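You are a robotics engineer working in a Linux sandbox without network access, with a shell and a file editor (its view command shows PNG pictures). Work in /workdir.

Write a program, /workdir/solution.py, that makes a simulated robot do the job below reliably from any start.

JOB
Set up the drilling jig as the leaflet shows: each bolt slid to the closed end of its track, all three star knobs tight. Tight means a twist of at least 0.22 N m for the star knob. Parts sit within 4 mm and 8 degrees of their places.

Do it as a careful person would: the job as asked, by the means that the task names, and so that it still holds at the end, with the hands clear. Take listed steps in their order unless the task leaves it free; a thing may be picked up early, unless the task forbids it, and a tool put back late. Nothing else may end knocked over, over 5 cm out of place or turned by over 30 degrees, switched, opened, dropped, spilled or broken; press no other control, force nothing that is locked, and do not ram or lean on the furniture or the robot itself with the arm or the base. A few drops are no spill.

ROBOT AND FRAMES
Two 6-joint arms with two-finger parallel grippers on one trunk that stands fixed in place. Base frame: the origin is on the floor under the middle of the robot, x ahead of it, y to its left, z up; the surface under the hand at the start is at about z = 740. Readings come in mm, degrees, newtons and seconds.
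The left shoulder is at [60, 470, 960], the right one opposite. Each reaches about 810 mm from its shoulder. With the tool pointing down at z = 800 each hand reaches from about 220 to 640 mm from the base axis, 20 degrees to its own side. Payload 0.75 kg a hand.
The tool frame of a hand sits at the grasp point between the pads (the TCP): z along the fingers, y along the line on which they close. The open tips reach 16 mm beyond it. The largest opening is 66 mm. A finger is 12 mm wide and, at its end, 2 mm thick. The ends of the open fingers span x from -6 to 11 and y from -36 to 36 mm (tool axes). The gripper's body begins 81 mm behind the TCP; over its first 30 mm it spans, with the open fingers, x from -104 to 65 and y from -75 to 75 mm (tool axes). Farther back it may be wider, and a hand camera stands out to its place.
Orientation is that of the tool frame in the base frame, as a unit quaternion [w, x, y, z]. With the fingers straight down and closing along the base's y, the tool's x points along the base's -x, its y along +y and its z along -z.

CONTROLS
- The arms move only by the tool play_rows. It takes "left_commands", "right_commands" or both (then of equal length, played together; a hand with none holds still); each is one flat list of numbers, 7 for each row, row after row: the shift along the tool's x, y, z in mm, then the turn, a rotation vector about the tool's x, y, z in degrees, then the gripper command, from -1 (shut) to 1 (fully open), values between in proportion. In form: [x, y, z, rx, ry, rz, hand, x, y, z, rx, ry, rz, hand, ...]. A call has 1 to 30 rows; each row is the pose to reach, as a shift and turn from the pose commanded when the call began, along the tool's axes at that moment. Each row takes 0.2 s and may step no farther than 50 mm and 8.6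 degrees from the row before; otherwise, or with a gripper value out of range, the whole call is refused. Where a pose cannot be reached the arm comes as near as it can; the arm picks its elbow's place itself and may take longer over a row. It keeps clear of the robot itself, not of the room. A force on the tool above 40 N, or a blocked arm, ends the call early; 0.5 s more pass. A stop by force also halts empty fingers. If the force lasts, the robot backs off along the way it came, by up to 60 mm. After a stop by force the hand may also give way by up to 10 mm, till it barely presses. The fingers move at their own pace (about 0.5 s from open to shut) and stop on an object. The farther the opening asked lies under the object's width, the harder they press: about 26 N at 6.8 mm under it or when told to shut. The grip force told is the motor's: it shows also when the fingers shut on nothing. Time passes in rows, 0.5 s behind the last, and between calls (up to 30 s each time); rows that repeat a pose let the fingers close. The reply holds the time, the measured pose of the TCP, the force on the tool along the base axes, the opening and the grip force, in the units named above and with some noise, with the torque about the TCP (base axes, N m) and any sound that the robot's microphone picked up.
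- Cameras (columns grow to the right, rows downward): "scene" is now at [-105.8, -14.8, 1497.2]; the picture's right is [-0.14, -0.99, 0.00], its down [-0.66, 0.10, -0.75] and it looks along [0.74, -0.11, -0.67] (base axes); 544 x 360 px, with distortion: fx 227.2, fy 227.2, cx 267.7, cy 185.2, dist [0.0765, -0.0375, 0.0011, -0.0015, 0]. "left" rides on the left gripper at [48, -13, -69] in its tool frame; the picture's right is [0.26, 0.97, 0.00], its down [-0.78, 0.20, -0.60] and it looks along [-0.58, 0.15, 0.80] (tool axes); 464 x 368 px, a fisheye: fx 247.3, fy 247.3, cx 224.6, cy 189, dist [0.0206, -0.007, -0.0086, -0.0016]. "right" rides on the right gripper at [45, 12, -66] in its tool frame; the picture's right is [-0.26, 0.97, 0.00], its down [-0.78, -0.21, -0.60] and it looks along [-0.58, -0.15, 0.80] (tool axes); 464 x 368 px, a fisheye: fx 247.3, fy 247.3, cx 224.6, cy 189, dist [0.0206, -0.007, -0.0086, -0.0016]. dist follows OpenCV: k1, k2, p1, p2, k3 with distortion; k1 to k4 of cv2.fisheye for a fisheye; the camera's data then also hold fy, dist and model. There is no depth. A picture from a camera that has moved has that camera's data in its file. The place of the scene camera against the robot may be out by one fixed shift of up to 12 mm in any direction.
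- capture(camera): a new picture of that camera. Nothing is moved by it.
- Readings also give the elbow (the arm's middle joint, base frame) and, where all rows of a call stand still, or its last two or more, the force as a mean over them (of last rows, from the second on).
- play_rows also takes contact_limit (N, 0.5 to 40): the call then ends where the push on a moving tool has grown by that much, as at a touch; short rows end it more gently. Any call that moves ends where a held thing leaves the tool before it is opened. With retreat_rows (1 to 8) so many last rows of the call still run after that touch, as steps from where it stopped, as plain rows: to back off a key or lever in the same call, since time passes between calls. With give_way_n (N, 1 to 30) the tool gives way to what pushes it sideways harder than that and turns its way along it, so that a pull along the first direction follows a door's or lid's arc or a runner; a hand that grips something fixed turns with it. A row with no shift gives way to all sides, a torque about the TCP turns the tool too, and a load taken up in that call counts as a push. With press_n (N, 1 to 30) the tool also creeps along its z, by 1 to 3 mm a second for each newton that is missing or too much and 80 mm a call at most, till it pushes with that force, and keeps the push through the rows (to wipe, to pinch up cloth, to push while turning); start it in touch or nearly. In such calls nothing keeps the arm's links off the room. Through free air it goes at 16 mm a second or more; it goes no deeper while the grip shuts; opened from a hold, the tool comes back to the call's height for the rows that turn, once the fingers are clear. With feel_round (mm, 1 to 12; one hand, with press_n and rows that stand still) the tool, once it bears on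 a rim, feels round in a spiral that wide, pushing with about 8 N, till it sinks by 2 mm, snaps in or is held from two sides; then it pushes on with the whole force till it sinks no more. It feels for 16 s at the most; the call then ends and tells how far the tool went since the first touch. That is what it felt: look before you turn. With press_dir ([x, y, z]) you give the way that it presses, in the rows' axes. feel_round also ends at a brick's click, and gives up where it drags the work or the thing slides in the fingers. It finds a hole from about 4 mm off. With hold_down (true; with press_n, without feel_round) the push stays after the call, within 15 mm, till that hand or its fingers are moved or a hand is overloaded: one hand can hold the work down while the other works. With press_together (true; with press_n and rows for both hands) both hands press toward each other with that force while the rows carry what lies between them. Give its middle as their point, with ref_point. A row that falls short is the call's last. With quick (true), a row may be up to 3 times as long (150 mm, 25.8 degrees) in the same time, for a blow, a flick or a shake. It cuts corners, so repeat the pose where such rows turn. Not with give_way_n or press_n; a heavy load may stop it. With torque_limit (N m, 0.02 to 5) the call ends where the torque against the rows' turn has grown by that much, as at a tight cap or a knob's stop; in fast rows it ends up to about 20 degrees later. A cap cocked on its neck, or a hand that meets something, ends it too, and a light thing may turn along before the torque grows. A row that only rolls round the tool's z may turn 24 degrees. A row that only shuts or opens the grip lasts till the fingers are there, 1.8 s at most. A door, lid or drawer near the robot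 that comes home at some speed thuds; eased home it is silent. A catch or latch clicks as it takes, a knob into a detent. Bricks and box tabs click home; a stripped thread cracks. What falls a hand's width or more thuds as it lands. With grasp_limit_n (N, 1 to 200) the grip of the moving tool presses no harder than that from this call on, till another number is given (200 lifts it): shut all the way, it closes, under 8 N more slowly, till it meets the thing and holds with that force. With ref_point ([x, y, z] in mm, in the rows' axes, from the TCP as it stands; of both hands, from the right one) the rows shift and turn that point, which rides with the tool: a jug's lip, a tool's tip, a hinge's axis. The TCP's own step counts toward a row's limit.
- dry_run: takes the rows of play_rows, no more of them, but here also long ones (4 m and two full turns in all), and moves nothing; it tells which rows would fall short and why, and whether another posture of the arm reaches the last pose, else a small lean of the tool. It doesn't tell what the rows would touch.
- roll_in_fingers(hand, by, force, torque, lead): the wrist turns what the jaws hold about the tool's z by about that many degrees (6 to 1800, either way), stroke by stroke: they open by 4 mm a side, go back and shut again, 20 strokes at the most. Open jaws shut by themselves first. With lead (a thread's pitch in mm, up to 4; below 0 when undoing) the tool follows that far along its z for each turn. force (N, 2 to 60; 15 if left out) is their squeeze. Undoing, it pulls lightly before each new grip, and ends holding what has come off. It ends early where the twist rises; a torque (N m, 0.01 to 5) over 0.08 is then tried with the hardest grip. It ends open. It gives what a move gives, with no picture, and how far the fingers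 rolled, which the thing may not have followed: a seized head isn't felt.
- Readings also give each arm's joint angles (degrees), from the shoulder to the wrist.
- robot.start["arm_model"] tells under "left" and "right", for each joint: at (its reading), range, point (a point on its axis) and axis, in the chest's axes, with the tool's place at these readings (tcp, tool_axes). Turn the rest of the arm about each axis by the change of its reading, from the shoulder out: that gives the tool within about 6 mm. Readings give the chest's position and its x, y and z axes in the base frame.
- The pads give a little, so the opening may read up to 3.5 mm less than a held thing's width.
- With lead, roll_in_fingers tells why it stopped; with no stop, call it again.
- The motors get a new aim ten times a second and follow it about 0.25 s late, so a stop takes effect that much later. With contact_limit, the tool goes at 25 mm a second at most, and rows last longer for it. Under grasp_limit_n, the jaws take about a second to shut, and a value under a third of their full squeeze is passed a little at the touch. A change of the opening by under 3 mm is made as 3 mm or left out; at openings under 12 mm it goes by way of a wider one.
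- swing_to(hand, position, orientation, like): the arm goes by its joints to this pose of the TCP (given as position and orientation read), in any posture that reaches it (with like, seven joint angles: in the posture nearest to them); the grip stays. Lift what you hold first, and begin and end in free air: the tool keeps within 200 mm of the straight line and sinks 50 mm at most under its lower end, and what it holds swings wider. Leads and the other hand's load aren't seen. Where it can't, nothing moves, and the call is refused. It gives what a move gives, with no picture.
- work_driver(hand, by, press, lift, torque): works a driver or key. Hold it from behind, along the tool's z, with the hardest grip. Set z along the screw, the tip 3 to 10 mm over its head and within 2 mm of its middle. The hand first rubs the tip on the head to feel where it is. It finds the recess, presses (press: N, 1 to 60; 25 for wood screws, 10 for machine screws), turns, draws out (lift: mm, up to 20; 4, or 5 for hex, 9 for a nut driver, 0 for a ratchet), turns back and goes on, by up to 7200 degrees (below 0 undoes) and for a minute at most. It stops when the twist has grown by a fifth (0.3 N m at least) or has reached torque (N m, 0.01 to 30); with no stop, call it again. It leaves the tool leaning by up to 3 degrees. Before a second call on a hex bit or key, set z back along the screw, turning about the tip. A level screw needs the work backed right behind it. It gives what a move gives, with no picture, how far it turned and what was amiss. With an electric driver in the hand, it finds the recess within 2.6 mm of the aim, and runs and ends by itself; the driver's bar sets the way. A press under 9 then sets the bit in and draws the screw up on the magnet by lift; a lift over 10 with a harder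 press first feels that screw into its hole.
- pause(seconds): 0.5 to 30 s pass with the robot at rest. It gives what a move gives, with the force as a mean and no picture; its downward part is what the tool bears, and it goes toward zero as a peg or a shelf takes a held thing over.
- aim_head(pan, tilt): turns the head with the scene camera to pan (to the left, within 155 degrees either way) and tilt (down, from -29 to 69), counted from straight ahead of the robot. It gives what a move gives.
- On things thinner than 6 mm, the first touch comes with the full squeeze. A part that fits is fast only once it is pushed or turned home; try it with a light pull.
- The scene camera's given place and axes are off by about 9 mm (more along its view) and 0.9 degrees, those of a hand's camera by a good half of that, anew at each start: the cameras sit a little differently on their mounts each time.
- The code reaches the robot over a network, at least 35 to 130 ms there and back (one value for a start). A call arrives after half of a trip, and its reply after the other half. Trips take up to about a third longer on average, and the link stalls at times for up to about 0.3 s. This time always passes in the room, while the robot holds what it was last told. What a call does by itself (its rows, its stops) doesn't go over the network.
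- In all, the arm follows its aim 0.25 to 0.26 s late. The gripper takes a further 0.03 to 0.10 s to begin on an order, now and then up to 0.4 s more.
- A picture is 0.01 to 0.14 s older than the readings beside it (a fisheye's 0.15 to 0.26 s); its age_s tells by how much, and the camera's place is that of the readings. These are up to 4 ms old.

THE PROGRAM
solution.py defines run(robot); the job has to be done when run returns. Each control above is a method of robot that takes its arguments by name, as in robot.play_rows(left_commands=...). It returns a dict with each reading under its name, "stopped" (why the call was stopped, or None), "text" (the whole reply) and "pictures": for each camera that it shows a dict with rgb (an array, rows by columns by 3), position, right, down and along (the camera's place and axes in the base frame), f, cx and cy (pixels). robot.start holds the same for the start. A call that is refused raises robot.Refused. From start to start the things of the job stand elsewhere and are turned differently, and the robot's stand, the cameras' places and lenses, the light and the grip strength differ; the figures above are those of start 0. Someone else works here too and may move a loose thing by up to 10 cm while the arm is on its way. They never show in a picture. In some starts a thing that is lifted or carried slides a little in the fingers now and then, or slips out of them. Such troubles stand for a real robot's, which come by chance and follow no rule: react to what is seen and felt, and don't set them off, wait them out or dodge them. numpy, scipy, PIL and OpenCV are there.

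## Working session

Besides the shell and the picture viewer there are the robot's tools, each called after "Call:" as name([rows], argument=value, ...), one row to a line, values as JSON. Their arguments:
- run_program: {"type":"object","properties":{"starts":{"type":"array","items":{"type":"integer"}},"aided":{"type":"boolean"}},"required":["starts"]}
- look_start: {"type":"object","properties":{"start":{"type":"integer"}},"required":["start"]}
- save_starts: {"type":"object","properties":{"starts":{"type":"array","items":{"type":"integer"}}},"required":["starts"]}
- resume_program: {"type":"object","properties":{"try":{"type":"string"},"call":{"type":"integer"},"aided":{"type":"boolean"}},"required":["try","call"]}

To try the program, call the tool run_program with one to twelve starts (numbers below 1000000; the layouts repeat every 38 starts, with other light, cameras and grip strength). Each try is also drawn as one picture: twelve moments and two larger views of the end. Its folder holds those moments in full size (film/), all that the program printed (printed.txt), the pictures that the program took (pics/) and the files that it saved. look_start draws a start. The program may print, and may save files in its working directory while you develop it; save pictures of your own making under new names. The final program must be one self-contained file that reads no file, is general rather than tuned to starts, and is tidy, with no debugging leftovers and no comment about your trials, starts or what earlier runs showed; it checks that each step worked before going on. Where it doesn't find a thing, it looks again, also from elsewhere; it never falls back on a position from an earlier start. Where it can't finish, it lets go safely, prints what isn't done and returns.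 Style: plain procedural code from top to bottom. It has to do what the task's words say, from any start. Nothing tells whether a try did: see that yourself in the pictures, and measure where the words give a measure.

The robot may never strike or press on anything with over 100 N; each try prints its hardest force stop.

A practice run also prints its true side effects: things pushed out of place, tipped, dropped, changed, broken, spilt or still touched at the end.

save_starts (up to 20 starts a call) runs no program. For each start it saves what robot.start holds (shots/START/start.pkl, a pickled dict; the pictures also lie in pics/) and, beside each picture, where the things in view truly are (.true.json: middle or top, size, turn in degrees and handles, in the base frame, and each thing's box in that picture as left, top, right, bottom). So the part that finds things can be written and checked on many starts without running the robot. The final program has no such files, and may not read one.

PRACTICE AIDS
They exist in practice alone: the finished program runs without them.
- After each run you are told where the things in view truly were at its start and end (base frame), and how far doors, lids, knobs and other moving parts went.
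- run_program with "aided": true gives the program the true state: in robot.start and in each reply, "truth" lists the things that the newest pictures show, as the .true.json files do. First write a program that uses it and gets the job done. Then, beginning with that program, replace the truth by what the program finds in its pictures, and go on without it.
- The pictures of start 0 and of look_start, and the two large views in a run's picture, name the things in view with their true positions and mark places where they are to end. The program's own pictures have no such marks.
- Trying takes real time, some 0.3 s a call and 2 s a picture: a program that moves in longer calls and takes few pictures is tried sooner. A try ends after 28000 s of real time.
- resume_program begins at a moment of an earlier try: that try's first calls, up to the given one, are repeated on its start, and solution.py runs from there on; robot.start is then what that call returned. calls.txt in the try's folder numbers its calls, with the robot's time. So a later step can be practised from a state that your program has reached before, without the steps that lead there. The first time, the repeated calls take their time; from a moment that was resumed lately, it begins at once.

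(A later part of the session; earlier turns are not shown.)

```bash
cd /workdir; cat src/g_plan.py src/h_handling.py
```

```text
# ---------------------------------------------------------------- planning

REGRASP, HOPELESS = 4.0, 40.0
FEET_UNDER_FENCE = lattice([-135, 135], [85], [0])


def terrain(heights):
    """A height map widened to suit the fine, coarser and coarsest points of the gripper's outline."""
    return np.array([widen(heights, radius) for radius in (3, 8, 24)])


def clearance(land, poses, points, coarseness):
    """How high the lowest of some points that ride with each pose stays over the land."""
    world = apply(poses, points)
    index = cells(world)
    return (world[..., 2] - land[coarseness.astype(int), index[..., 0], index[..., 1]]).min(-1)


def spread_for(width):
    """How far to open the fingers around a part."""
    return np.minimum(width + 20, FULL_WIDTH)


def tool_costs(arm, tools, openings, land=None):
    """How awkward some tool poses are, in reach, in lean and in room for the gripper."""
    lean = 180 - tilt(tools)
    cost, upright = np.full(lean.shape, np.inf), (lean < 56) & (np.abs(tools[..., 2, 1]) < 0.4)
    cost[upright] = strain(arm, tools[upright])
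    cost += (lean / 45) ** 2 + 8 * tools[..., 2, 1] ** 2
    if land is not None:
        good = np.isfinite(cost)
        openings = np.minimum(np.broadcast_to(openings, cost.shape)[good], FULL_WIDTH)
        room = clearance(land, tools[good], gripper_points(openings), GRIPPER[:, 4])
        cost[good] += np.where(room < -16, np.inf, np.maximum(-room - 1, 0) + 2 * np.maximum(-room - 8, 0))
    return cost


def grip_costs(arm, kind, poses, land=None, play=20.0):
    """The cost of each grip (last axis) on each twin (last but one) of a part at some poses."""
    kind = KINDS[kind]
    tools = poses[..., None, None, :, :] @ kind['twins'][:, None] @ kind['grips']
    return tool_costs(arm, tools, kind['widths'] + play, land) + kind['costs']


def poor_view(tools, side):
    """The cost of a hand's camera standing elsewhere than on one side of the tool; a longer vector counts more."""
    return norm(side) - unit(tools[..., :2, 0]) @ side[:2]


def fitting_costs(arm, step, base, land=None):
    """The cost of each grip on each twin for fitting a part to the base at one pose or at many."""
    kind = KINDS[step['kind']]
    cost = grip_costs(arm, step['kind'], base[..., None, :, :] @ step['way'], land, 8.0).max(-3)
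    cost += ((180 - tilt(kind['grips'])) / (12 if step['kind'] == 'bolt' else 35)) ** 2
    cost += poor_view(step['seat'] @ kind['twins'][:, None] @ kind['grips'], step['camera'])
    return cost + np.where(kind['costs'] > 0, np.inf, 0)


def pushing_costs(arm, step, base, length, land=None):
    """The cost of each way to push a bolt the last length of its track, with the base at one pose or at many."""
    tools = np.array([step['seat'] @ shift(y=-y) for y in np.linspace(length, 0, 2 if land is None else 5)])[:, None] @ PUSHES
    cost = tool_costs(arm, base[..., None, None, :, :] @ tools, PUSH_OPENING, land).max(-2)
    return cost + poor_view(tools[-1], 0.5 * unit(spot(step['seat'])[:2] * np.abs(step['seat'][:2, 0]))) + 2 * PUSHES[:, 0, 1] ** 2


def staging_spots(cell, part):
    """Some level, open places on which a part can be set down: for each arm, and where both come near."""
    heights = height_map(cell, others(cell, part))
    points = lattice(np.arange(cell['edge'] + 45, 600, 10), span(500, 10), [0])
    points[:, 2] = height_at(heights, points)
    level = height_at(widen(heights, 32) + widen(-heights, 28), points) < 0.2
    level &= (points[:, 2] < TABLE + BASE_TOP + 1) & (points[:, 2] != TABLE + BASE_TOP - POCKET_DEPTH)
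    points = points[level]
    clutter = sum(np.minimum(height_at(widen(heights, radius), points) - points[:, 2], 40) for radius in (50, 90))
    left, right = (norm((points - shoulder(side))[:, :2], axis=1) for side in SIDES)
    away = norm(points - centre(part), axis=1) + norm(points - spot(cell['base']), axis=1)
    spots = []
    for cost in (np.abs(left - 440) + 0.4 * away, np.abs(right - 440) + 0.4 * away,
                 np.maximum(left + 40, right) * 3, np.maximum(left, right + 40) * 3):
        cost = cost + 1.5 * clutter
        for _ in range(2 * bool(len(points))):
            spots.append(points[cost.argmin()])
            cost[norm(points - spots[-1], axis=1) < 45] = np.inf
    return np.unique(np.reshape(spots, (-1, 3)), axis=0)


def plan(cell, step, part):
    """The first move on the cheapest way to get a part into a hand that can fit it.

    The move names the arm, the twin and grip to take, and where to set the part down; None there means to fit it.
    """
    kind, arms = part['kind'], [cell[side] for side in SIDES]
    land = terrain(height_map(cell, others(cell, part)))
    taking = np.array([grip_costs(arm, kind, part['pose'], land) for arm in arms])
    taking += 2 * np.bincount(part.get('missed', []), minlength=taking.shape[2])
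    fitting = np.array([fitting_costs(arm, step, cell['base'], land).min(0) for arm in arms])
    onward, stages = fitting, []
    if kind != 'fence' and (taking.min(1) + fitting).min() > REGRASP:
        ways, extra = resting(kind, 20)
        stages = np.concatenate([shift(*point) @ ways for point in staging_spots(cell, part)] + [ways[:0]])
        holding = np.array([grip_costs(arm, kind, stages, land).min(1) for arm in arms])
        for _ in range(3):
            left_to_do = REGRASP + np.resize(extra, len(stages)) + (holding + onward[:, None]).min((0, 2))
            laying = holding + left_to_do[:, None]
            onward = np.minimum(fitting, laying.min(1, initial=np.inf))
    total = taking + onward[:, None]
    a, twin, grip = np.unravel_index(total.argmin(), total.shape)
    stage = None if fitting[a, grip] <= onward[a, grip] else stages[laying[a, :, grip].argmin()]
    return {'cost': total.min(), 'part': part, 'arm': arms[a], 'twin': twin, 'grip': grip, 'stage': stage}


def at_one_go(steps):
    """The next step and the knobs that follow it: the base should stay put while the fence or the stop lies loose."""
    count = 1
    while count < len(steps) and steps[count]['kind'] == 'knob':
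        count += 1
    return steps[:count]


def work_cost(cell, steps, bases):
    """How awkward the steps are with the base at some poses, counting parts that need handing over.

    The next steps count most, as the base can be moved again later. It must not come near to tipping over the table's edge.
    """
    total = np.maximum(cell['edge'] + 72 - bases[..., 0, 3], 0) / 3
    total += np.maximum(cell['edge'] - apply(bases, FEET_UNDER_FENCE)[..., 0].min(-1), 0) / 15
    for k, step in enumerate(steps):
        costs = []
        for side in SIDES:
            cost = fitting_costs(cell[side], step, bases).min(-2)
            if step['kind'] == 'fence':
                cost += sum(grip_costs(cell[side], 'fence', part['pose'])[0] for part in others(cell) if part['kind'] == 'fence')
            elif (side == 'left') != (step['kind'] in ('bolt', 'knob')):
                cost += 1.5
            costs.append(cost.min(-1))
        cost = np.minimum(*costs)
        if step['kind'] == 'bolt':
            cost += np.minimum(*(pushing_costs(cell[side], step, bases, step['length']).min(-1) for side in SIDES))
            cost += np.clip((cell['edge'] + 40 - spot(bases @ step['way'][1])[..., 0]) / 20, 0, 2)
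        total += np.minimum(cost, HOPELESS) if k < len(at_one_go(steps)) else (0.3 + 0.7 * 0.6 ** k) * np.minimum(cost, 12)
    return total


def crowding(heights, bases):
    """For the base at some poses: whether it would touch something, nearly touch it, or have a track's mouth blocked."""
    area, mouths = lattice(span(150, 12.5), span(100, 12.5), [0]), lattice([-TRACK_X, TRACK_X], [-115, -130], [0])
    return [height_at(widen(heights, margin), apply(bases, points)).max(-1) > TABLE + limit
            for points, margin, limit in ((area, 2, 1), (area, 12, 1), (mouths, 25, 12))]


def better_place(cell, steps):
    """The nearby pose of the base that suits the steps best, its cost, and the cost of leaving the base alone."""
    here = np.array([*cell['base'][:2, 3], heading(cell['base'])])
    places = lattice(np.arange(cell['edge'] + 72, max(here[0], 480) + 1, 15), here[1] + span(120, 20), here[2] + span(60, 10))
    bases, halfway = (np.array([flat(*place) for place in column]) for column in (places, (places + here) / 2))
    loose = [part for part in cell['parts'] if part['state'] == 'loose' and not on_base(cell, part)]
    boards, heights = height_map(cell, [part for part in loose if part['kind'] == 'fence'], False), height_map(cell, loose, False)
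    roomy, (_, shoves, blocked_mouth) = ~crowding(boards, bases)[1], crowding(heights, bases)
    effort = norm((places - here)[:, :2], axis=1) / 100 + np.abs(places - here)[:, 2] / 15
    effort += 4 * crowding(heights, halfway)[0] + 8 * shoves + np.maximum(cell['edge'] + 115 - places[:, 0], 0) / 25
    mouth_cost = 6 * (fitted(cell, 'fence') is None and steps[0]['kind'] != 'fence')
    effort += mouth_cost * blocked_mouth
    chosen = np.nonzero(roomy)[0]
    cost = np.concatenate([work_cost(cell, steps, bases[part]) for part in np.array_split(chosen, 1 + len(chosen) // 100)])
    staying = work_cost(cell, steps, cell['base']) + mouth_cost * crowding(heights, cell['base'])[2]
    if not len(chosen):
        return cell['base'], staying, staying
    best = (cost + effort[chosen]).argmin()
    return bases[chosen[best]], cost[best] + effort[chosen[best]], staying


# ---------------------------------------------------------------- going, looking, taking and setting down

def make_room(cell, arm):
    for side in SIDES:
        if cell[side] is not arm:
            park(cell[side])


def go(cell, arm, goal, **options):
    """Travel to a pose, high enough for the gripper and its load to clear everything on the way."""
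    make_room(cell, arm)
    points = gripper_points(max(arm['width'], arm['opening']))
    if arm['load']:
        points = np.r_[points, apply(inv(arm['grip']), KINDS[arm['load']['kind']]['at'][::4])]
    land = widen(height_map(cell, others(cell)), 24)[None]
    way = sweep_of(arm, tool(arm), goal)
    needed = way[:, 2, 3] - clearance(land, way, points, np.zeros(len(points)))
    travel(arm, goal, min(needed.max() + 18, TABLE + 230), **options)


def look_at(cell, point, distance, arm=None, unlike=None):
    """Take a view of a point with a free hand, from a direction unlike a given one; return the arm and the view."""
    land, choices = terrain(height_map(cell, others(cell))), []
    for arm in [arm] if arm else [cell[side] for side in SIDES]:
        poses, cost = viewpoints(arm, point, distance, TABLE + 40)
        q, sight = joints_for(arm, poses), unit(spot(poses @ arm['mount']) - point)
        cost += np.abs(q[:, [3, 5]]).sum(1) / 120 + np.abs(q - arm['q']).max(1) / 200 + 3 * np.abs(sight[:, 2] - 0.9)
        cost += np.maximum(25 - clearance(land, poses, gripper_points(FULL_WIDTH), GRIPPER[:, 4]), 0)
        if unlike is not None:
            cost -= 4 * np.minimum(norm(sight - unit(unlike - point), axis=1), 0.6)
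        choices += [(cost.min(), arm, poses[cost.argmin()])] if len(poses) else []
    if not choices or min(choice[0] for choice in choices) > 15:
        if distance > 300:
            raise Trouble('a place on the table cannot be looked at')
        return look_at(cell, point, distance + 45, None, unlike)
    _, arm, pose = min(choices, key=lambda choice: choice[0])
    arm['opening'] = FULL_WIDTH
    go(cell, arm, pose, rest=2)
    return arm, snap(arm)


def take_stock(cell):
    """Look over the table until every part is accounted for, first where one was last seen, and each time from other places."""
    zones = [lattice([380, 500, 620], [240 * s, 410 * s], [TABLE + 10])[[0, 2, 4, 5, 3, 1]] for s in (1, -1)]
    zones += [lattice([350, 470, 590], [-80, 80], [TABLE + 10])[[1, 3, 5, 4, 2, 0]]]
    for near in cell['last seen'][-1:]:
        zones.sort(key=lambda zone: norm(zone.mean(0) - near))
        zones.insert(0, lattice(near[0] + span(50, 100), near[1] + span(50, 100), [TABLE + 10])[[0, 1, 3, 2]])
    aside = np.r_[circle(30, 5)[2 * cell['vain searches'] % 5], 0] * (cell['vain searches'] > 0)
    for zone in zones:
        if any(missing(cell, kind) for kind in COUNTS):
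            gather(cell, [look_at(cell, point + aside, 235)[1] for point in zone])
    if any(missing(cell, kind) for kind in COUNTS):
        cell['vain searches'] += 1
        cell['false leads'].clear()


def move_base(cell, pose):
    """Note a new pose of the base, and so of all that is fitted to it or stands on it."""
    base = flat(*pose[:2, 3], heading(pose))
    for part in others(cell):
        if part['state'] == 'fitted' or on_base(cell, part):
            part['pose'] = base @ inv(cell['base']) @ part['pose']
    cell['base'] = base


def see_base(cell, view):
    """The pose of the base, and of the fence with it once that is on, as one close view has it."""
    fence, spread, reaches = fitted(cell, 'fence'), [6, 6, 2.5, 0.8, 0.8, 3], (16, 12, 8, 5, 3, 2, 2)
    model = joined(BASE, fence_shape(inv(cell['base']) @ fence['pose'])) if fence else BASE
    screens = screens_of(cell, fence)
    fit = refine([view], model, cell['base'], spread, reaches, screens=screens)
    for x, y in ((0, 0), (0, -6), (0, 6), (-6, 0), (6, 0)):
        nearby = refine([view], model, cell['base'] @ shift(x, y), spread, reaches[2:], screens=screens)
        fit = nearby if merit(nearby) > merit(fit) + 0.02 * bool(x or y) else fit
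    for reach, step, angle, enough in ((12, 2, 3, 0.62), (48, 4, 24, 0.52), (120, 6, 42, 0.42)):
        if merit(fit) < enough:
            poses = [cell['base'] @ turn('z', yaw) for yaw in span(angle, step / 2)]
            wider = search([view], model, poses, lattice(span(reach, step), span(reach, step), [0]), step, spread, 6, reaches, screens)
            fit = wider if merit(wider) > max(merit(fit) + 0.04, 0.3) + reach / 1200 else fit
    say(' base', gap(cell['base'], fit['pose']), fit['match'], 10 * fit['across']); overlay(view, 'base', fit['pose'])
    if fit['match'] < 0.32:
        raise Trouble('the base is not where it was')
    move_base(cell, fit['pose'])
    return fit['pose']


def nearest_twin(kind, pose, like):
    twins = pose @ KINDS[kind]['twins']
    return twins[(twins[:, :3, :3] * like[:3, :3]).sum((1, 2)).argmax()]


def see_loose(cell, view, part):
    """Find a loose part again in a close view; where it lies square, hold the fit to that."""
    model = KINDS[part['kind']]
    seen = [weigh([view], part['kind'], part['pose']), recognise(cell, [view], part['kind'], centre(part), 12, part)]
    seen[0]['match'] += 0.03
    seen = max(seen, key=lambda fit: fit['match'])
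    if seen['match'] < CONVINCING[part['kind']]:
        return False
    pose = nearest_twin(part['kind'], seen['pose'], part['pose'])
    ups = np.array([(way @ twin)[2, :3] for way, *_ in model['rests'] for twin in model['twins']]) @ pose[:3, :3].T
    up = ups[ups[:, 2].argmax()]
    if up[2] > np.cos(np.radians(5)):
        middle = spot(pose, *model['middle'])
        level = shift(*middle) @ nudge([0, 0, 0, *np.degrees(np.cross(up, UP))]) @ shift(*-middle) @ pose
        prior = belief(level, model['middle'], [4, 4, 2, 0.8, 0.8, 8])
        pose = refine([view], model, pose, prior, (4, 3, 2, 2), level)['pose']
    part.update(pose=pose, match=seen['match'])
    return True


def lose(cell, part):
    """Strike a part off the list, so that it is searched for."""
    cell['parts'] = [other for other in cell['parts'] if other is not part]
    cell['last seen'].append(centre(part))


def close_on(arm, goal, width):
    """Go to a pose along the fingers and shut them; tell whether they hold something that wide."""
    glide(arm, goal @ shift(z=-22), rest=1)
    settle(arm, goal @ shift(z=-22), within=(1.5, 4))
    glide(arm, goal, step=6, rest=1, free=False)
    if pressing(arm, (0, 0, 16)) > 3.5:
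        relieve(arm)
    set_fingers(arm, 0)
    return width - 6 < arm['width'] < width + 5


def take(cell, move):
    """Look at a part and grip it as planned; False if it lies so differently that the plan is void."""
    arm, part = move['arm'], move['part']
    model = KINDS[part['kind']]
    grip, width = model['twins'][move['twin']] @ model['grips'][move['grip']], model['widths'][move['grip']]
    planned = part['pose'] @ grip
    part.setdefault('missed', []).append(move['grip'])
    arm['opening'] = spread_for(width)
    go(cell, arm, reachable(arm, planned @ shift(z=-48)), rest=2)
    view = snap(arm)
    if not see_loose(cell, view, part):
        if not see_loose(cell, look_at(cell, centre(part), 190, arm, spot(view['eye']))[1], part):
            lose(cell, part)
            cell['false leads'].append(centre(part))
            raise Trouble(f"the {part['kind']} is not where it was")
        arm['opening'] = spread_for(width)
        go(cell, arm, reachable(arm, planned @ shift(z=-48)), rest=2)
    goal = part['pose'] @ grip
    change = gap(planned, goal)
    if norm(change[:3]) > 15 or norm(change[3:]) > 10:
        part['missed'].pop()
        return False
    if not close_on(arm, reachable(arm, goal), width):
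        let_go(arm, spread_for(width))
        return False
    part['missed'].pop()
    x, _, z, _, pitch, _ = gap(part['pose'] @ grip, tool(arm))
    arm.update(load=part, hold=grip, grip=grip @ nudge([x, 0, z, 0, pitch, 0]), span=width)
    if part['kind'] == 'fence':
        cell.setdefault('home of the fence', part['pose'])
    part['state'] = 'held'
    glide(arm, reachable(arm, shift(z=25) @ tool(arm)), step=8, rest=1)
    return True


def holding(arm):
    return abs(arm['width'] - arm['span']) < 6.5


def see_load(arm, view):
    """Check how the held part sits between the fingers."""
    part = arm['load']
    model, pose = KINDS[part['kind']], view['tool'] @ inv(arm['grip'])
    pad = spot(arm['grip'], PAD_X, 0, 10)
    prior = belief(pose, pad, [2, 0.6, 2, 1.2, 3, 5 if part['kind'] in ('bolt', 'knob') else 1.2], view['tool'])
    fit = refine([view], model, pose, prior, (10, 7, 5, 3, 2, 2))
    if fit['match'] < 0.5:
        poses = [view['tool'] @ shift(PAD_X, 0, 10) @ turn('y', angle) @ shift(-PAD_X, 0, -10) @ inv(arm['grip'])
                 for angle in span(0 if part['kind'] == 'bolt' else 24, 4)]
        shifts = lattice(span(9, 1.5), [0], span(9, 1.5)) @ view['tool'][:3, :3].T
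        slid = search([view], model, poses, shifts, 1.2, prior, 5, (7, 5, 3, 2, 2))
        if slid['match'] > max(fit['match'] + 0.1, 0.45) and slid['found'] > 1.3 * fit['found']:
            fit = slid
    if not holding(arm):
        raise Trouble(f"the {part['kind']} has left the fingers")
    part['pose'] = fit['pose'] if fit['match'] > 0.2 else pose
    arm['grip'] = inv(part['pose']) @ view['tool']


def let_go(arm, opening, state='loose'):
    """Open the fingers and draw them straight up."""
    if arm['load']:
        arm['load'].update(pose=tool(arm) @ inv(arm['grip']), state=state)
        arm['load'] = None
    set_fingers(arm, opening)
    glide(arm, reachable(arm, shift(z=40) @ tool(arm)), step=8, rest=1)


def set_down(cell, arm, stage):
    """Lay the held part at a twin of a pose."""
    part = arm['load']
    twins = stage @ KINDS[part['kind']]['twins']
    tools = twins @ arm['grip']
    stage = twins[(np.minimum(strain(arm, tools), 99) + ((180 - tilt(tools)) / 15) ** 2).argmin()]
    go(cell, arm, reachable(arm, shift(z=22) @ stage @ arm['grip']), rest=2)
    see_load(arm, snap(arm))
    try:
        glide(arm, reachable(arm, shift(z=-7) @ stage @ arm['grip']), step=5, rest=2, free=False)
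    finally:
        let_go(arm, spread_for(arm['span']))
    part['pose'] = shift(*(centre(part) - spot(stage, *KINDS[part['kind']]['middle']))[:2]) @ stage


def safe_place(cell, arm):
    """Where the hand can lay a part as it holds it now: in a way of lying if possible, else just as it hangs."""
    part, model = arm['load'], KINDS[arm['load']['kind']]
    if part['kind'] == 'fence':
        return cell['home of the fence']
    ways, extra = resting(part['kind'], 20)
    hanging = [grounded(model['corners'], turn('z', yaw) @ DOWN @ inv(arm['grip'])) for yaw in range(0, 360, 30)]
    stages = np.concatenate([shift(*point) @ np.r_[ways, hanging] for point in staging_spots(cell, part)])
    tools, land = stages[:, None] @ model['twins'] @ arm['grip'], terrain(height_map(cell, others(cell)))
    cost = tool_costs(arm, tools, spread_for(arm['span']), land).min(1) + np.resize(np.r_[extra, np.full(12, 8)], len(stages))
    return stages[(cost + np.maximum(cell['edge'] + 100 - stages[:, 0, 3], 0) / 30).argmin()]


def fetch(cell, step):
    """Get a part for a step into a hand that can fit it, setting it down and taking it anew as needed.

    One that lies on the base is in the way, and is taken first.
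    """
    for _ in range(12):
        parts = [part for part in cell['parts'] if part['kind'] == step['kind'] and part['state'] == 'loose']
        move = min((plan(cell, step, part) for part in parts), default={'cost': np.inf},
                   key=lambda move: move['cost'] - 20 * on_base(cell, move['part']))
        if not np.isfinite(move['cost']):
            for part in parts:
                lose(cell, part)
            raise Trouble(f"no {step['kind']} can be brought to its place")
        if take(cell, move):
            if move['stage'] is None:
                return move['arm']
            set_down(cell, move['arm'], move['stage'])
        elif len(move['part']['missed']) > 3:
            lose(cell, move['part'])
            cell['false leads'].append(centre(move['part']))
            break
    raise Trouble(f"the {step['kind']} could not be taken")
```

```bash
cd /workdir; cat src/i_base.py; sed -n 1,330p src/j_fitting.py
```

```text
# ---------------------------------------------------------------- drawing the base within reach

def handles(cell):
    """Where the base can be pinched: beside a track with a finger in its slot, or in front of the empty pocket."""
    found = [grip for s in (-1, 1) for y in span(60, 20) - 15
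             for grip in pinches((s * 129, y, BASE_TOP - 4), (90, 270), span(40, 10), 13, 55.5, 0.6)]
    if not any(part['state'] == 'fitted' for part in cell['parts']):
        found += pinches((POCKET[0], -84, BASE_TOP - 4), (0, 180), span(30, 10), 12, 52)
    return tuple(map(np.array, zip(*found)))


def drag_base(cell, target):
    """Slide the base toward a pose, by the handle at which it has least tendency to swing.

    A side that hangs over the table's edge catches on it, so that side is raised to go back.
    """
    grips, openings, extra = handles(cell)
    way = np.array([cell['base']] + between(cell['base'], target, 2))
    x, y, *_, spin = gap(cell['base'], target)
    levers, gyration = spot(grips)[:, :2], 95.0
    swing = gyration ** 2 * np.radians(spin) - (levers[:, 0] * y - levers[:, 1] * x)
    tools, land = way[:, None] @ grips, terrain(height_map(cell, others(cell), False))
    extra = extra + (swing / 5000) ** 2 + ((180 - tilt(tools[0])) / 35) ** 2
    extra += np.maximum(4 - clearance(land, tools, gripper_points(openings), GRIPPER[:, 4]).min(0), 0)
    overhang = cell['edge'] - apply(way[::len(way) - 1], BASE['bodies'][0])[..., 0].min(1)
    raised = overhang[0] > max(overhang[1] + 3, 10)
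    extra += raised * (tools[0, :, 0, 3] - tools[0, :, 0, 3].min()) / 25
    costs = np.array([strain(cell[side], tools).max(0) + extra for side in SIDES])
    a, k = np.unravel_index(costs.argmin(), costs.shape)
    if costs[a, k] > HOPELESS:
        if np.hypot(x, y) + abs(spin) < 20:
            raise Trouble('the base cannot be drawn nearer')
        return drag_base(cell, way[1])
    arm = cell[list(SIDES)[a]]
    arm['opening'] = openings[k]
    go(cell, arm, reachable(arm, tools[0, k] @ shift(z=-45)), rest=2)
    base = see_base(cell, snap(arm))
    if norm(gap(way[0], base)) > 15:
        return
    goal = base @ grips[k]
    poise(arm, shift(z=9) @ goal, (0, 0, 14))
    trim(arm, goal, (0, 0, 14), 1)
    ease(arm, -(offset(tool(arm), goal, (0, 0, 14))[2] + 2) * UP, rest=2)
    set_fingers(arm, 0)
    if arm['width'] > openings[k] - 25:
        count = 2 + int((np.hypot(x, y) + 3 * abs(spin)) / 7)
        path = [shift(z=11 if raised else -2) @ pose for pose in [base] * 4 + between(base, target, count)]
        drive(arm, joints_for(arm, np.array(path) @ grips[k]), False, rest=2)
        lag = offset(tool(arm), path[-1] @ grips[k], (0, 0, 14))
        say(' lag', lag)
        ease(arm, np.r_[np.clip(-lag[:2], -20, 20), -13 * raised], 7, rest=2)
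        move_base(cell, tool(arm) @ inv(grips[k]))
    let_go(arm, openings[k])
    see_base(cell, look_at(cell, spot(cell['base'], z=BASE_TOP), 200, arm)[1])
    swept = inv(np.array(between(base, cell['base'], 6)))
    for part in others(cell):
        beyond = np.abs(apply(swept @ part['pose'], KINDS[part['kind']]['corners'])[..., :2]) - [150, 100]
        if part['state'] == 'loose' and not on_base(cell, part) and beyond.max(-1).min() < -3:
            lose(cell, part)
    take_stock(cell)


def arrange_base(cell, steps):
    """Slide the base until the steps that remain, and above all the next one, are comfortably within reach."""
    loose_part_on = bool(steps[0].get('clamps')) and steps[0]['part'] is None
    for attempt in range(6):
        if steps[0]['kind'] != 'insert' and work_cost(cell, at_one_go(steps), cell['base']) < 1.5 + 1.5 * len(at_one_go(steps)):
            break
        target, moving, staying = better_place(cell, steps)
        if staying < moving + 1 + attempt + 1.5 * cell['vain drags'] + 5 * loose_part_on:
            break
        try:
            drag_base(cell, target)
        except Trouble:
            cell['vain drags'] += 1
            raise


# ---------------------------------------------------------------- fitting the parts

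PECKS = [(0, 0, 0), (0, 0, 0), (0, -1.4, 0), (-1.4, 0, 0), (0, 1.4, 0), (1.4, 0, 0), (0, 0, 0.6), (0, 0, -0.6),
         (0, 0, 0), (-1.5, -1.5, 0), (1.5, -1.5, 0), (-1.5, 1.5, 0), (1.5, 1.5, 0)]
WIGGLE = np.r_[np.c_[circle(3, 8), np.tile([1, 1, -1, -1], 2)], np.zeros((1, 3))]


def see_jig(cell, view):
    """The pose of the base as one close view has it, and as the fence and the stop imply it once they are on."""
    jig = dict.fromkeys(('base', 'fence', 'stop'), see_base(cell, view))
    fence, stop = fitted(cell, 'fence'), fitted(cell, 'stop')
    if fence:
        spread, reaches = [1.2, 1.5, 0.4, 0.2, 0.2, 0.7], (5, 3, 2, 2)
        jig['base'] = refine([view], BASE, jig['base'], spread, reaches, screens=screens_of(cell))['pose']
        expected = jig['fence'] @ inv(cell['base']) @ fence['pose']
        fit = refine([view], KINDS['fence'], expected, spread, reaches, screens=screens_of(cell, fence))
        jig['fence'] = jig['stop'] = fit['pose'] @ inv(SEATS['fence'])
        say('   fence', gap(jig['base'] @ SEATS['fence'], fit['pose']), fit['match']); overlay(view, 'fence', fit['pose'])
    if stop:
        fit = refine([view], KINDS['stop'], jig['fence'] @ SEATS['stop'], [3, 1, 0.8, 0.5, 0.5, 2], (10, 7, 5, 3, 2, 2),
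                     screens=screens_of(cell, stop))
        if fit['match'] > 0.3:
            jig['stop'] = fit['pose'] @ inv(SEATS['stop'])
        say('   stop', gap(jig['fence'] @ SEATS['stop'], fit['pose']), fit['match']); overlay(view, 'stop', fit['pose'])
    return jig


def best_way(cell, arm, step):
    """The way of a step, with the held part turned to the twin that suits the arm and its camera best."""
    ways = step['way'] @ KINDS[step['kind']]['twins'][:, None]
    tools = cell['base'] @ ways @ arm['grip']
    cost = tool_costs(arm, tools, arm['span'] + 8, terrain(height_map(cell, others(cell)))).max(1)
    if not np.isfinite(cost.min()):
        raise Trouble(f"{step['name']} cannot be fitted as it is held")
    return ways[(cost + 2 * poor_view(ways[:, 0] @ arm['grip'], step['camera'])).argmin()]


def sight(cell, arm, step):
    """Look at the held part and the jig together; return the jig's pose as what bears the part implies it."""
    view = snap(arm)
    see_load(arm, view)
    slid = offset(arm['grip'], arm['hold'], (PAD_X, 0, 10))
    if norm(slid[:3]) > 12 or norm(slid[3:]) > 14:
        raise Trouble(f"{step['name']} has slid in the fingers")
    jig = see_jig(cell, view)
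    if step['on'] == 'stop' and jig['stop'] is jig['fence']:
        raise Trouble('the stop is not where it was')
    return jig[step['on']]


def sink(arm, goal, point, height, stride=2.5):
    """Lower the held part to a height over the goal, with a wiggle where it is held up; tell whether it got there."""
    wiggles = 0
    for _ in range(16):
        off = offset(tool(arm), goal, point)
        say('  sink', off, pressing(arm, point))
        if off[2] < height:
            return True
        if pressing(arm, point) < 1 + stride:
            trim(arm, goal, point, 2 * (height < 0 < off[2]) + (off[2] > 12))
            ease(arm, -min(stride, off[2] - height + 2) * UP)
        elif wiggles < 2:
            swivel(arm, point, WIGGLE)
            wiggles += 1
        else:
            break
    return False


def thread_on(cell, arm, step):
    """Lower the held part until it has passed the rim of its pocket or the tips of its bolts.

    Return the tool's pose at the seat, and the point of the tool that has to be lined up with it.
    """
    seat = best_way(cell, arm, step)[-1]
    go(cell, arm, cell['base'] @ shift(z=step['rim'] + 22) @ seat @ arm['grip'], rest=2)
    jig, middle = sight(cell, arm, step), step['leads'].mean(0)
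    for x, y, yaw in PECKS:
        rim = shift(*spot(seat, *middle) + 0.7 * step['lean']) @ flat(x, y, yaw, step['rim']) @ shift(*-spot(seat, *middle)) @ seat
        poise(arm, jig @ shift(z=5.5) @ rim @ arm['grip'], spot(inv(arm['grip']), *middle))
        jig = sight(cell, arm, step)
        goal, point = jig @ rim @ arm['grip'], spot(inv(arm['grip']), *middle)
        say(' hover', x, y, yaw, offset(tool(arm), goal, point))
        if norm(offset(tool(arm), goal, point)[:2]) < 3.5 and sink(arm, goal, point, -4.5):
            jig = sight(cell, arm, step)
            heights = apply(inv(jig @ rim) @ arm['load']['pose'], step['leads'])[:, 2]
            say(' leads', heights, gap(jig @ seat, arm['load']['pose']))
            if heights.max() < -1.8:
                return jig @ shift(*1.5 * step['lean']) @ seat @ arm['grip'], spot(inv(arm['grip']), *middle)
        ease(arm, (10 + pressing(arm, point)) * UP)
    raise Trouble(f"{step['name']} does not go on")


def lay_in(cell, arm, step):
    """Lower the insert into its pocket, or the fence or the stop over the bolts."""
    for _ in range(3):
        goal, point = thread_on(cell, arm, step)
        sink(arm, goal, point, 2.2, 5)
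        if offset(tool(arm), goal, point)[2] < 4.5:
            step['part'] = arm['load']
            let_go(arm, arm['span'] + 10, 'fitted')
            step['part']['pose'] = nearest_twin(step['kind'], cell['base'] @ step['seat'], step['part']['pose'])
            return
    raise Trouble(f"{step['name']} does not go down to its seat")


def see_fitted(cell, view, part, guesses, shifts, spread):
    """Find a fitted part among some guessed poses and shifts."""
    fit = search([view], KINDS[part['kind']], guesses, shifts, 1.2, spread, 4, (8, 6, 4, 3, 2, 2), screens_of(cell, part))
    overlay(view, part['kind'], fit['pose'])
    return fit


def give_up_on(cell, step, fit, reason):
    """Take a part that is not in its place for a loose or a lost one, so that the step is begun anew."""
    if fit['match'] > 0.5:
        step['part'].update(pose=fit['pose'], state='loose')
    else:
        lose(cell, step['part'])
    step['part'] = None
    raise Trouble(f"{step['name']} {reason}")


def base_under_fence(cell, view):
    """The pose of the base from its own edges alone."""
    guess, shifts = see_base(cell, view), lattice(span(9, 1.5), span(9, 1.5), [0])
    poses = [guess @ turn('z', yaw) for yaw in span(4, 0.8)]
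    return search([view], BASE, poses, shifts, 1.2, [4, 4, 0.8, 0.3, 0.3, 2], 4, (6, 4, 3, 2, 2), screens_of(cell))['pose']


def see_laid(cell, view, step):
    """Find the insert, the fence or the stop, wherever along the tracks it lies; return the fit and its pose on the seat."""
    part = step['part']
    for reach in (step['play'], 3)[:1 + (step['kind'] == 'fence')]:
        seat = (base_under_fence(cell, view) if step['kind'] == 'fence' else see_jig(cell, view)[step['on']]) @ step['seat']
        guess = seat if reach == step['play'] else seat @ inv(cell['base'] @ step['seat']) @ part['pose']
        poses = [guess @ turn('z', yaw) for yaw in span(min(reach / 4, 6), 0.75)]
        shifts = np.outer(np.arange(1.5, -reach, -1.5), seat[:3, :3] @ step['toward'])
        fit = see_fitted(cell, view, part, poses, shifts, step['spread'])
        lying = inv(seat) @ fit['pose']
        say(' laid', gap(np.eye(4), lying), fit['match'], shortfall(step, lying))
        beside = lying[:3, 3] - (lying[:3, 3] @ step['toward']) * step['toward']
        fit['seated'] = fit['match'] > 0.3 and abs(beside[2]) < 3.5 and norm(beside[:2]) < 6 and tilt(lying) < 5
        if fit['seated']:
            part['pose'] = cell['base'] @ step['seat'] @ flat(*lying[:2, 3], heading(lying), 0)
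    return fit, lying


def shortfall(step, lying):
    """How far a laid part keeps a bolt from the closed end of its track."""
    return ((step['leads'] - apply(lying, step['leads'])) @ step['toward']).max()


def inspect(cell, step):
    """See that a part lies flat on its seat, from several places if need be; return its shortfall."""
    eye, fits = None, []
    for _ in range(3):
        view = look_at(cell, centre(step['part']), 190, None, eye)[1]
        (fit, lying), eye = see_laid(cell, view, step), spot(view['eye'])
        if fit['seated']:
            return shortfall(step, lying)
        fits.append(fit)
    step['done'] = False
    give_up_on(cell, step, max(fits, key=merit), 'does not lie on its seat')


def draw_home(cell, step):
    """Take the weight of the fence or the stop, and carry it along with its bolts to the closed end."""
    part, model, arms = step['part'], KINDS[step['kind']], [cell[side] for side in SIDES]
    land = terrain(height_map(cell, others(cell, part)))
    costs = np.array([grip_costs(arm, step['kind'], part['pose'], land) + fitting_costs(arm, step, cell['base'], land) for arm in arms])
    a, _, k = np.unravel_index(costs.argmin(), costs.shape)
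    if not np.isfinite(costs.min()):
        raise Trouble(f"{step['name']} cannot be reached")
    arm, grip, width = arms[a], model['grips'][k], model['widths'][k]
    arm['opening'] = spread_for(width)
    go(cell, arm, reachable(arm, part['pose'] @ grip @ shift(z=-48)), rest=2)
    fit, lying = see_laid(cell, snap(arm), step)
    if fit['seated'] and close_on(arm, fit['pose'] @ grip, width):
        point, start = spot(inv(grip), *step['leads'].mean(0)), tool(arm)
        for _ in range(8):
            if offset(tool(arm), start, point)[2] < 1:
                ease(arm, 1.3 * UP)
        goal = fit['pose'] @ inv(lying) @ shift(*2.5 * step['toward']) @ inv(fit['pose']) @ start
        say(' draw', offset(tool(arm), goal, point), pressing(arm, point))
        glide(arm, goal @ inv(start) @ aimed(arm), step=2, rest=1, free=False)
        trim(arm, goal, point, 2)
        say(' drawn', offset(tool(arm), goal, point), pressing(arm, point))
        lower(arm, goal, point, 0.3)
        part['pose'] = cell['base'] @ step['seat']
    let_go(arm, spread_for(width))


def check_seat(cell, step):
    """Make sure that a laid part is on its seat, with its bolts at the closed ends."""
    for attempt in range(5):
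        if inspect(cell, step) < 1.8 + 0.3 * attempt:
            return
        draw_home(cell, step)
    raise Trouble(f"{step['name']} does not reach the closed end")


# ---------------------------------------------------------------- the bolts

NOSE, LIGHT_GRIP, TIPPED = shift(y=11), 2.5, 8.5
SHAKE = np.array([[1 / 3, 0.8, 2], [2 / 3, 0, -2], [1, -0.8, 2], [1, 0, -2], [1, 0, 0]])


def see_standing(cell, arm, guess, reach, angle):
    """Find a bolt that stands on the base, within some reach and angle of a guess."""
    view = snap(arm)
    base = see_base(cell, view)
    pose = base @ flat(*spot(inv(base) @ guess, z=20)[:2], heading(inv(base) @ guess), BASE_TOP)
    poses = [pose @ turn('z', yaw) for yaw in span(angle, angle / 5)]
    fit = search([view], KINDS['bolt'], poses, lattice(span(reach, 1), span(reach, 1), [0]), 1.2,
                 [2, 2, 0.1, 1, 0.5, angle / 2], 4, (6, 4, 3, 2, 2))
    say(' stood', gap(pose, fit['pose']), fit['match'], 'w', arm['width']); overlay(view, 'bolt', fit['pose'])
    return fit['pose'] if fit['match'] > 0.25 else pose


def stand_up(cell, arm, step):
    """Stand the held bolt on the base and grip it anew: it is then upright, its head has been seen, and the base tells its height."""
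    stand, bolt = step['way'][0], arm['load']
    go(cell, arm, shift(z=18) @ cell['base'] @ stand @ arm['grip'], rest=2)
    view = snap(arm)
    see_load(arm, view)
    goal = see_base(cell, view) @ stand @ arm['grip']
    glide(arm, shift(z=4) @ goal, step=6, rest=1)
    lower(arm, goal, spot(inv(arm['grip'])), -7)
    relieve(arm)
    bolt.update(pose=tool(arm) @ inv(arm['grip']), state='loose')
    arm['load'] = None
    set_fingers(arm, 44)
    bolt['pose'] = see_standing(cell, arm, bolt['pose'], 4, 25)
    glide(arm, bolt['pose'] @ arm['hold'], step=4, rest=1)
    trim(arm, bolt['pose'] @ arm['hold'], (PAD_X, 0, 10), 2)
    set_fingers(arm, 0)
    if not holding(arm):
        raise Trouble('the bolt has fallen over')
    arm['load'], bolt['state'] = bolt, 'held'
    bolt['pose'] = see_standing(cell, arm, bolt['pose'], 2, 1)
    arm['grip'] = inv(bolt['pose']) @ tool(arm)


def nose_at(gate, pose, arm):
    """How far the front of the held bolt's head is beside, inside and above a track's mouth, and how it is turned."""
    return gap(gate, pose @ inv(arm['grip']) @ NOSE)[[0, 1, 2, 5]]


def jog(arm, gate, way, side, ahead, yaw):
    """Move the lightly held bolt a little along the mouth's axes, by the arm and by the wrist, and shake it."""
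    moves = SHAKE[:, :1] * [side, ahead, yaw] + np.insert(SHAKE[:, 1:], 1, 0, 1)
    feed(arm, spot(inv(arm['grip']) @ NOSE), gate[:3, :3] @ way, moves @ turn('z', heading(gate))[:3, :3].T, grasp_limit_n=LIGHT_GRIP)


def feed_in(arm, gate, until, level):
    """Lean the head on the end of its track, let it down until it slips in, and follow it with the wrist.

    The base may slide rather than hold the head up, so above a level the head is let down in any case.
    """
    depth, halts = -99, 0
    log = []
    for _ in range(24):
        before = depth
        _, depth, height, _ = nose_at(gate, tool(arm), arm)
        side, aim, _, yaw = nose_at(gate, slack(arm), arm)
        log.append('%.1f/%.1f(%.1f,%.1f)' % (depth, height, aim - depth, arm['width']))
        descend = height > level or (2 < before and depth < min(before + 0.6, 5) and height > -2)
        halts = halts + 1 if depth < before + 0.3 and not descend else 0
        if depth > until or halts > 3 or arm['width'] > TIPPED:
            break
        ahead = min(depth + 2.6, 6 if height > level + 0.7 else 99) - aim
        jog(arm, gate, -UP * descend * np.clip(0.5 + (height - level) / 5, 0.5, 1.2), -0.7 * side, ahead, -yaw)
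    say(' FEED', *log)


def follow_on(arm, gate):
    """Carry the bolt some way along its track once the head is in."""
    log = []
    for _ in range(8):
        _, depth, height, _ = nose_at(gate, tool(arm), arm)
        side, aim, _, yaw = nose_at(gate, slack(arm), arm)
        log.append('%.1f/%.1f(%.1f,%.1f)' % (depth, height, aim - depth, arm['width']))
        if depth > 25 or arm['width'] > TIPPED:
            break
        jog(arm, gate, [0, np.clip(5 + depth - aim, 0, 5), -np.clip(height, -1, 1) / 2], -0.7 * side, 0, -yaw)
    say(' FOLLOW', *log)


def see_mouth(cell, arm, step):
    return see_jig(cell, snap(arm))[step['on']] @ step['way'][-1] @ NOSE


def work_in(cell, arm, step, gate, level):
    """Feed the bolt in, with a look now and then at how far it has really got; tell whether it is in."""
    depth = 0
    for _ in range(6):
        if depth < 9.5:
            feed_in(arm, gate, 11.5 + depth / 6, level)
        else:
            follow_on(arm, gate)
        gate = see_mouth(cell, arm, step)
        _, depth, height, _ = nose_at(gate, tool(arm), arm)
        say(' NOSE', nose_at(gate, tool(arm), arm))
        depth, level = depth - 1.3 * max(arm['width'] - 7.2, 0), min(height - 0.7, level)
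        if depth > 19 or arm['width'] > TIPPED or (depth < 9.5 and height < -1.7):
            break
    return depth > 14 and abs(height) < 5.5


def back_out(cell, arm, step):
    """Draw the bolt out of the mouth again; tell whether it came free."""
    gate = cell['base'] @ step['way'][-1] @ NOSE
    for _ in range(3):
        for _ in range(8):
            depth = nose_at(gate, tool(arm), arm)[1]
            side, aim, _, yaw = nose_at(gate, slack(arm), arm)
            if depth < -4:
                break
            jog(arm, gate, [0, -np.clip(6 + aim - depth, 0, 6), 0], -0.7 * side, 0, -yaw)
        gate = see_mouth(cell, arm, step)
        say(' BACK', nose_at(gate, tool(arm), arm))
        if nose_at(gate, tool(arm), arm)[1] < -1:
            set_fingers(arm, 0)
            return holding(arm)
    return False


def enter_track(cell, arm, step):
    """Slip a bolt's head into the open end of its track."""
```

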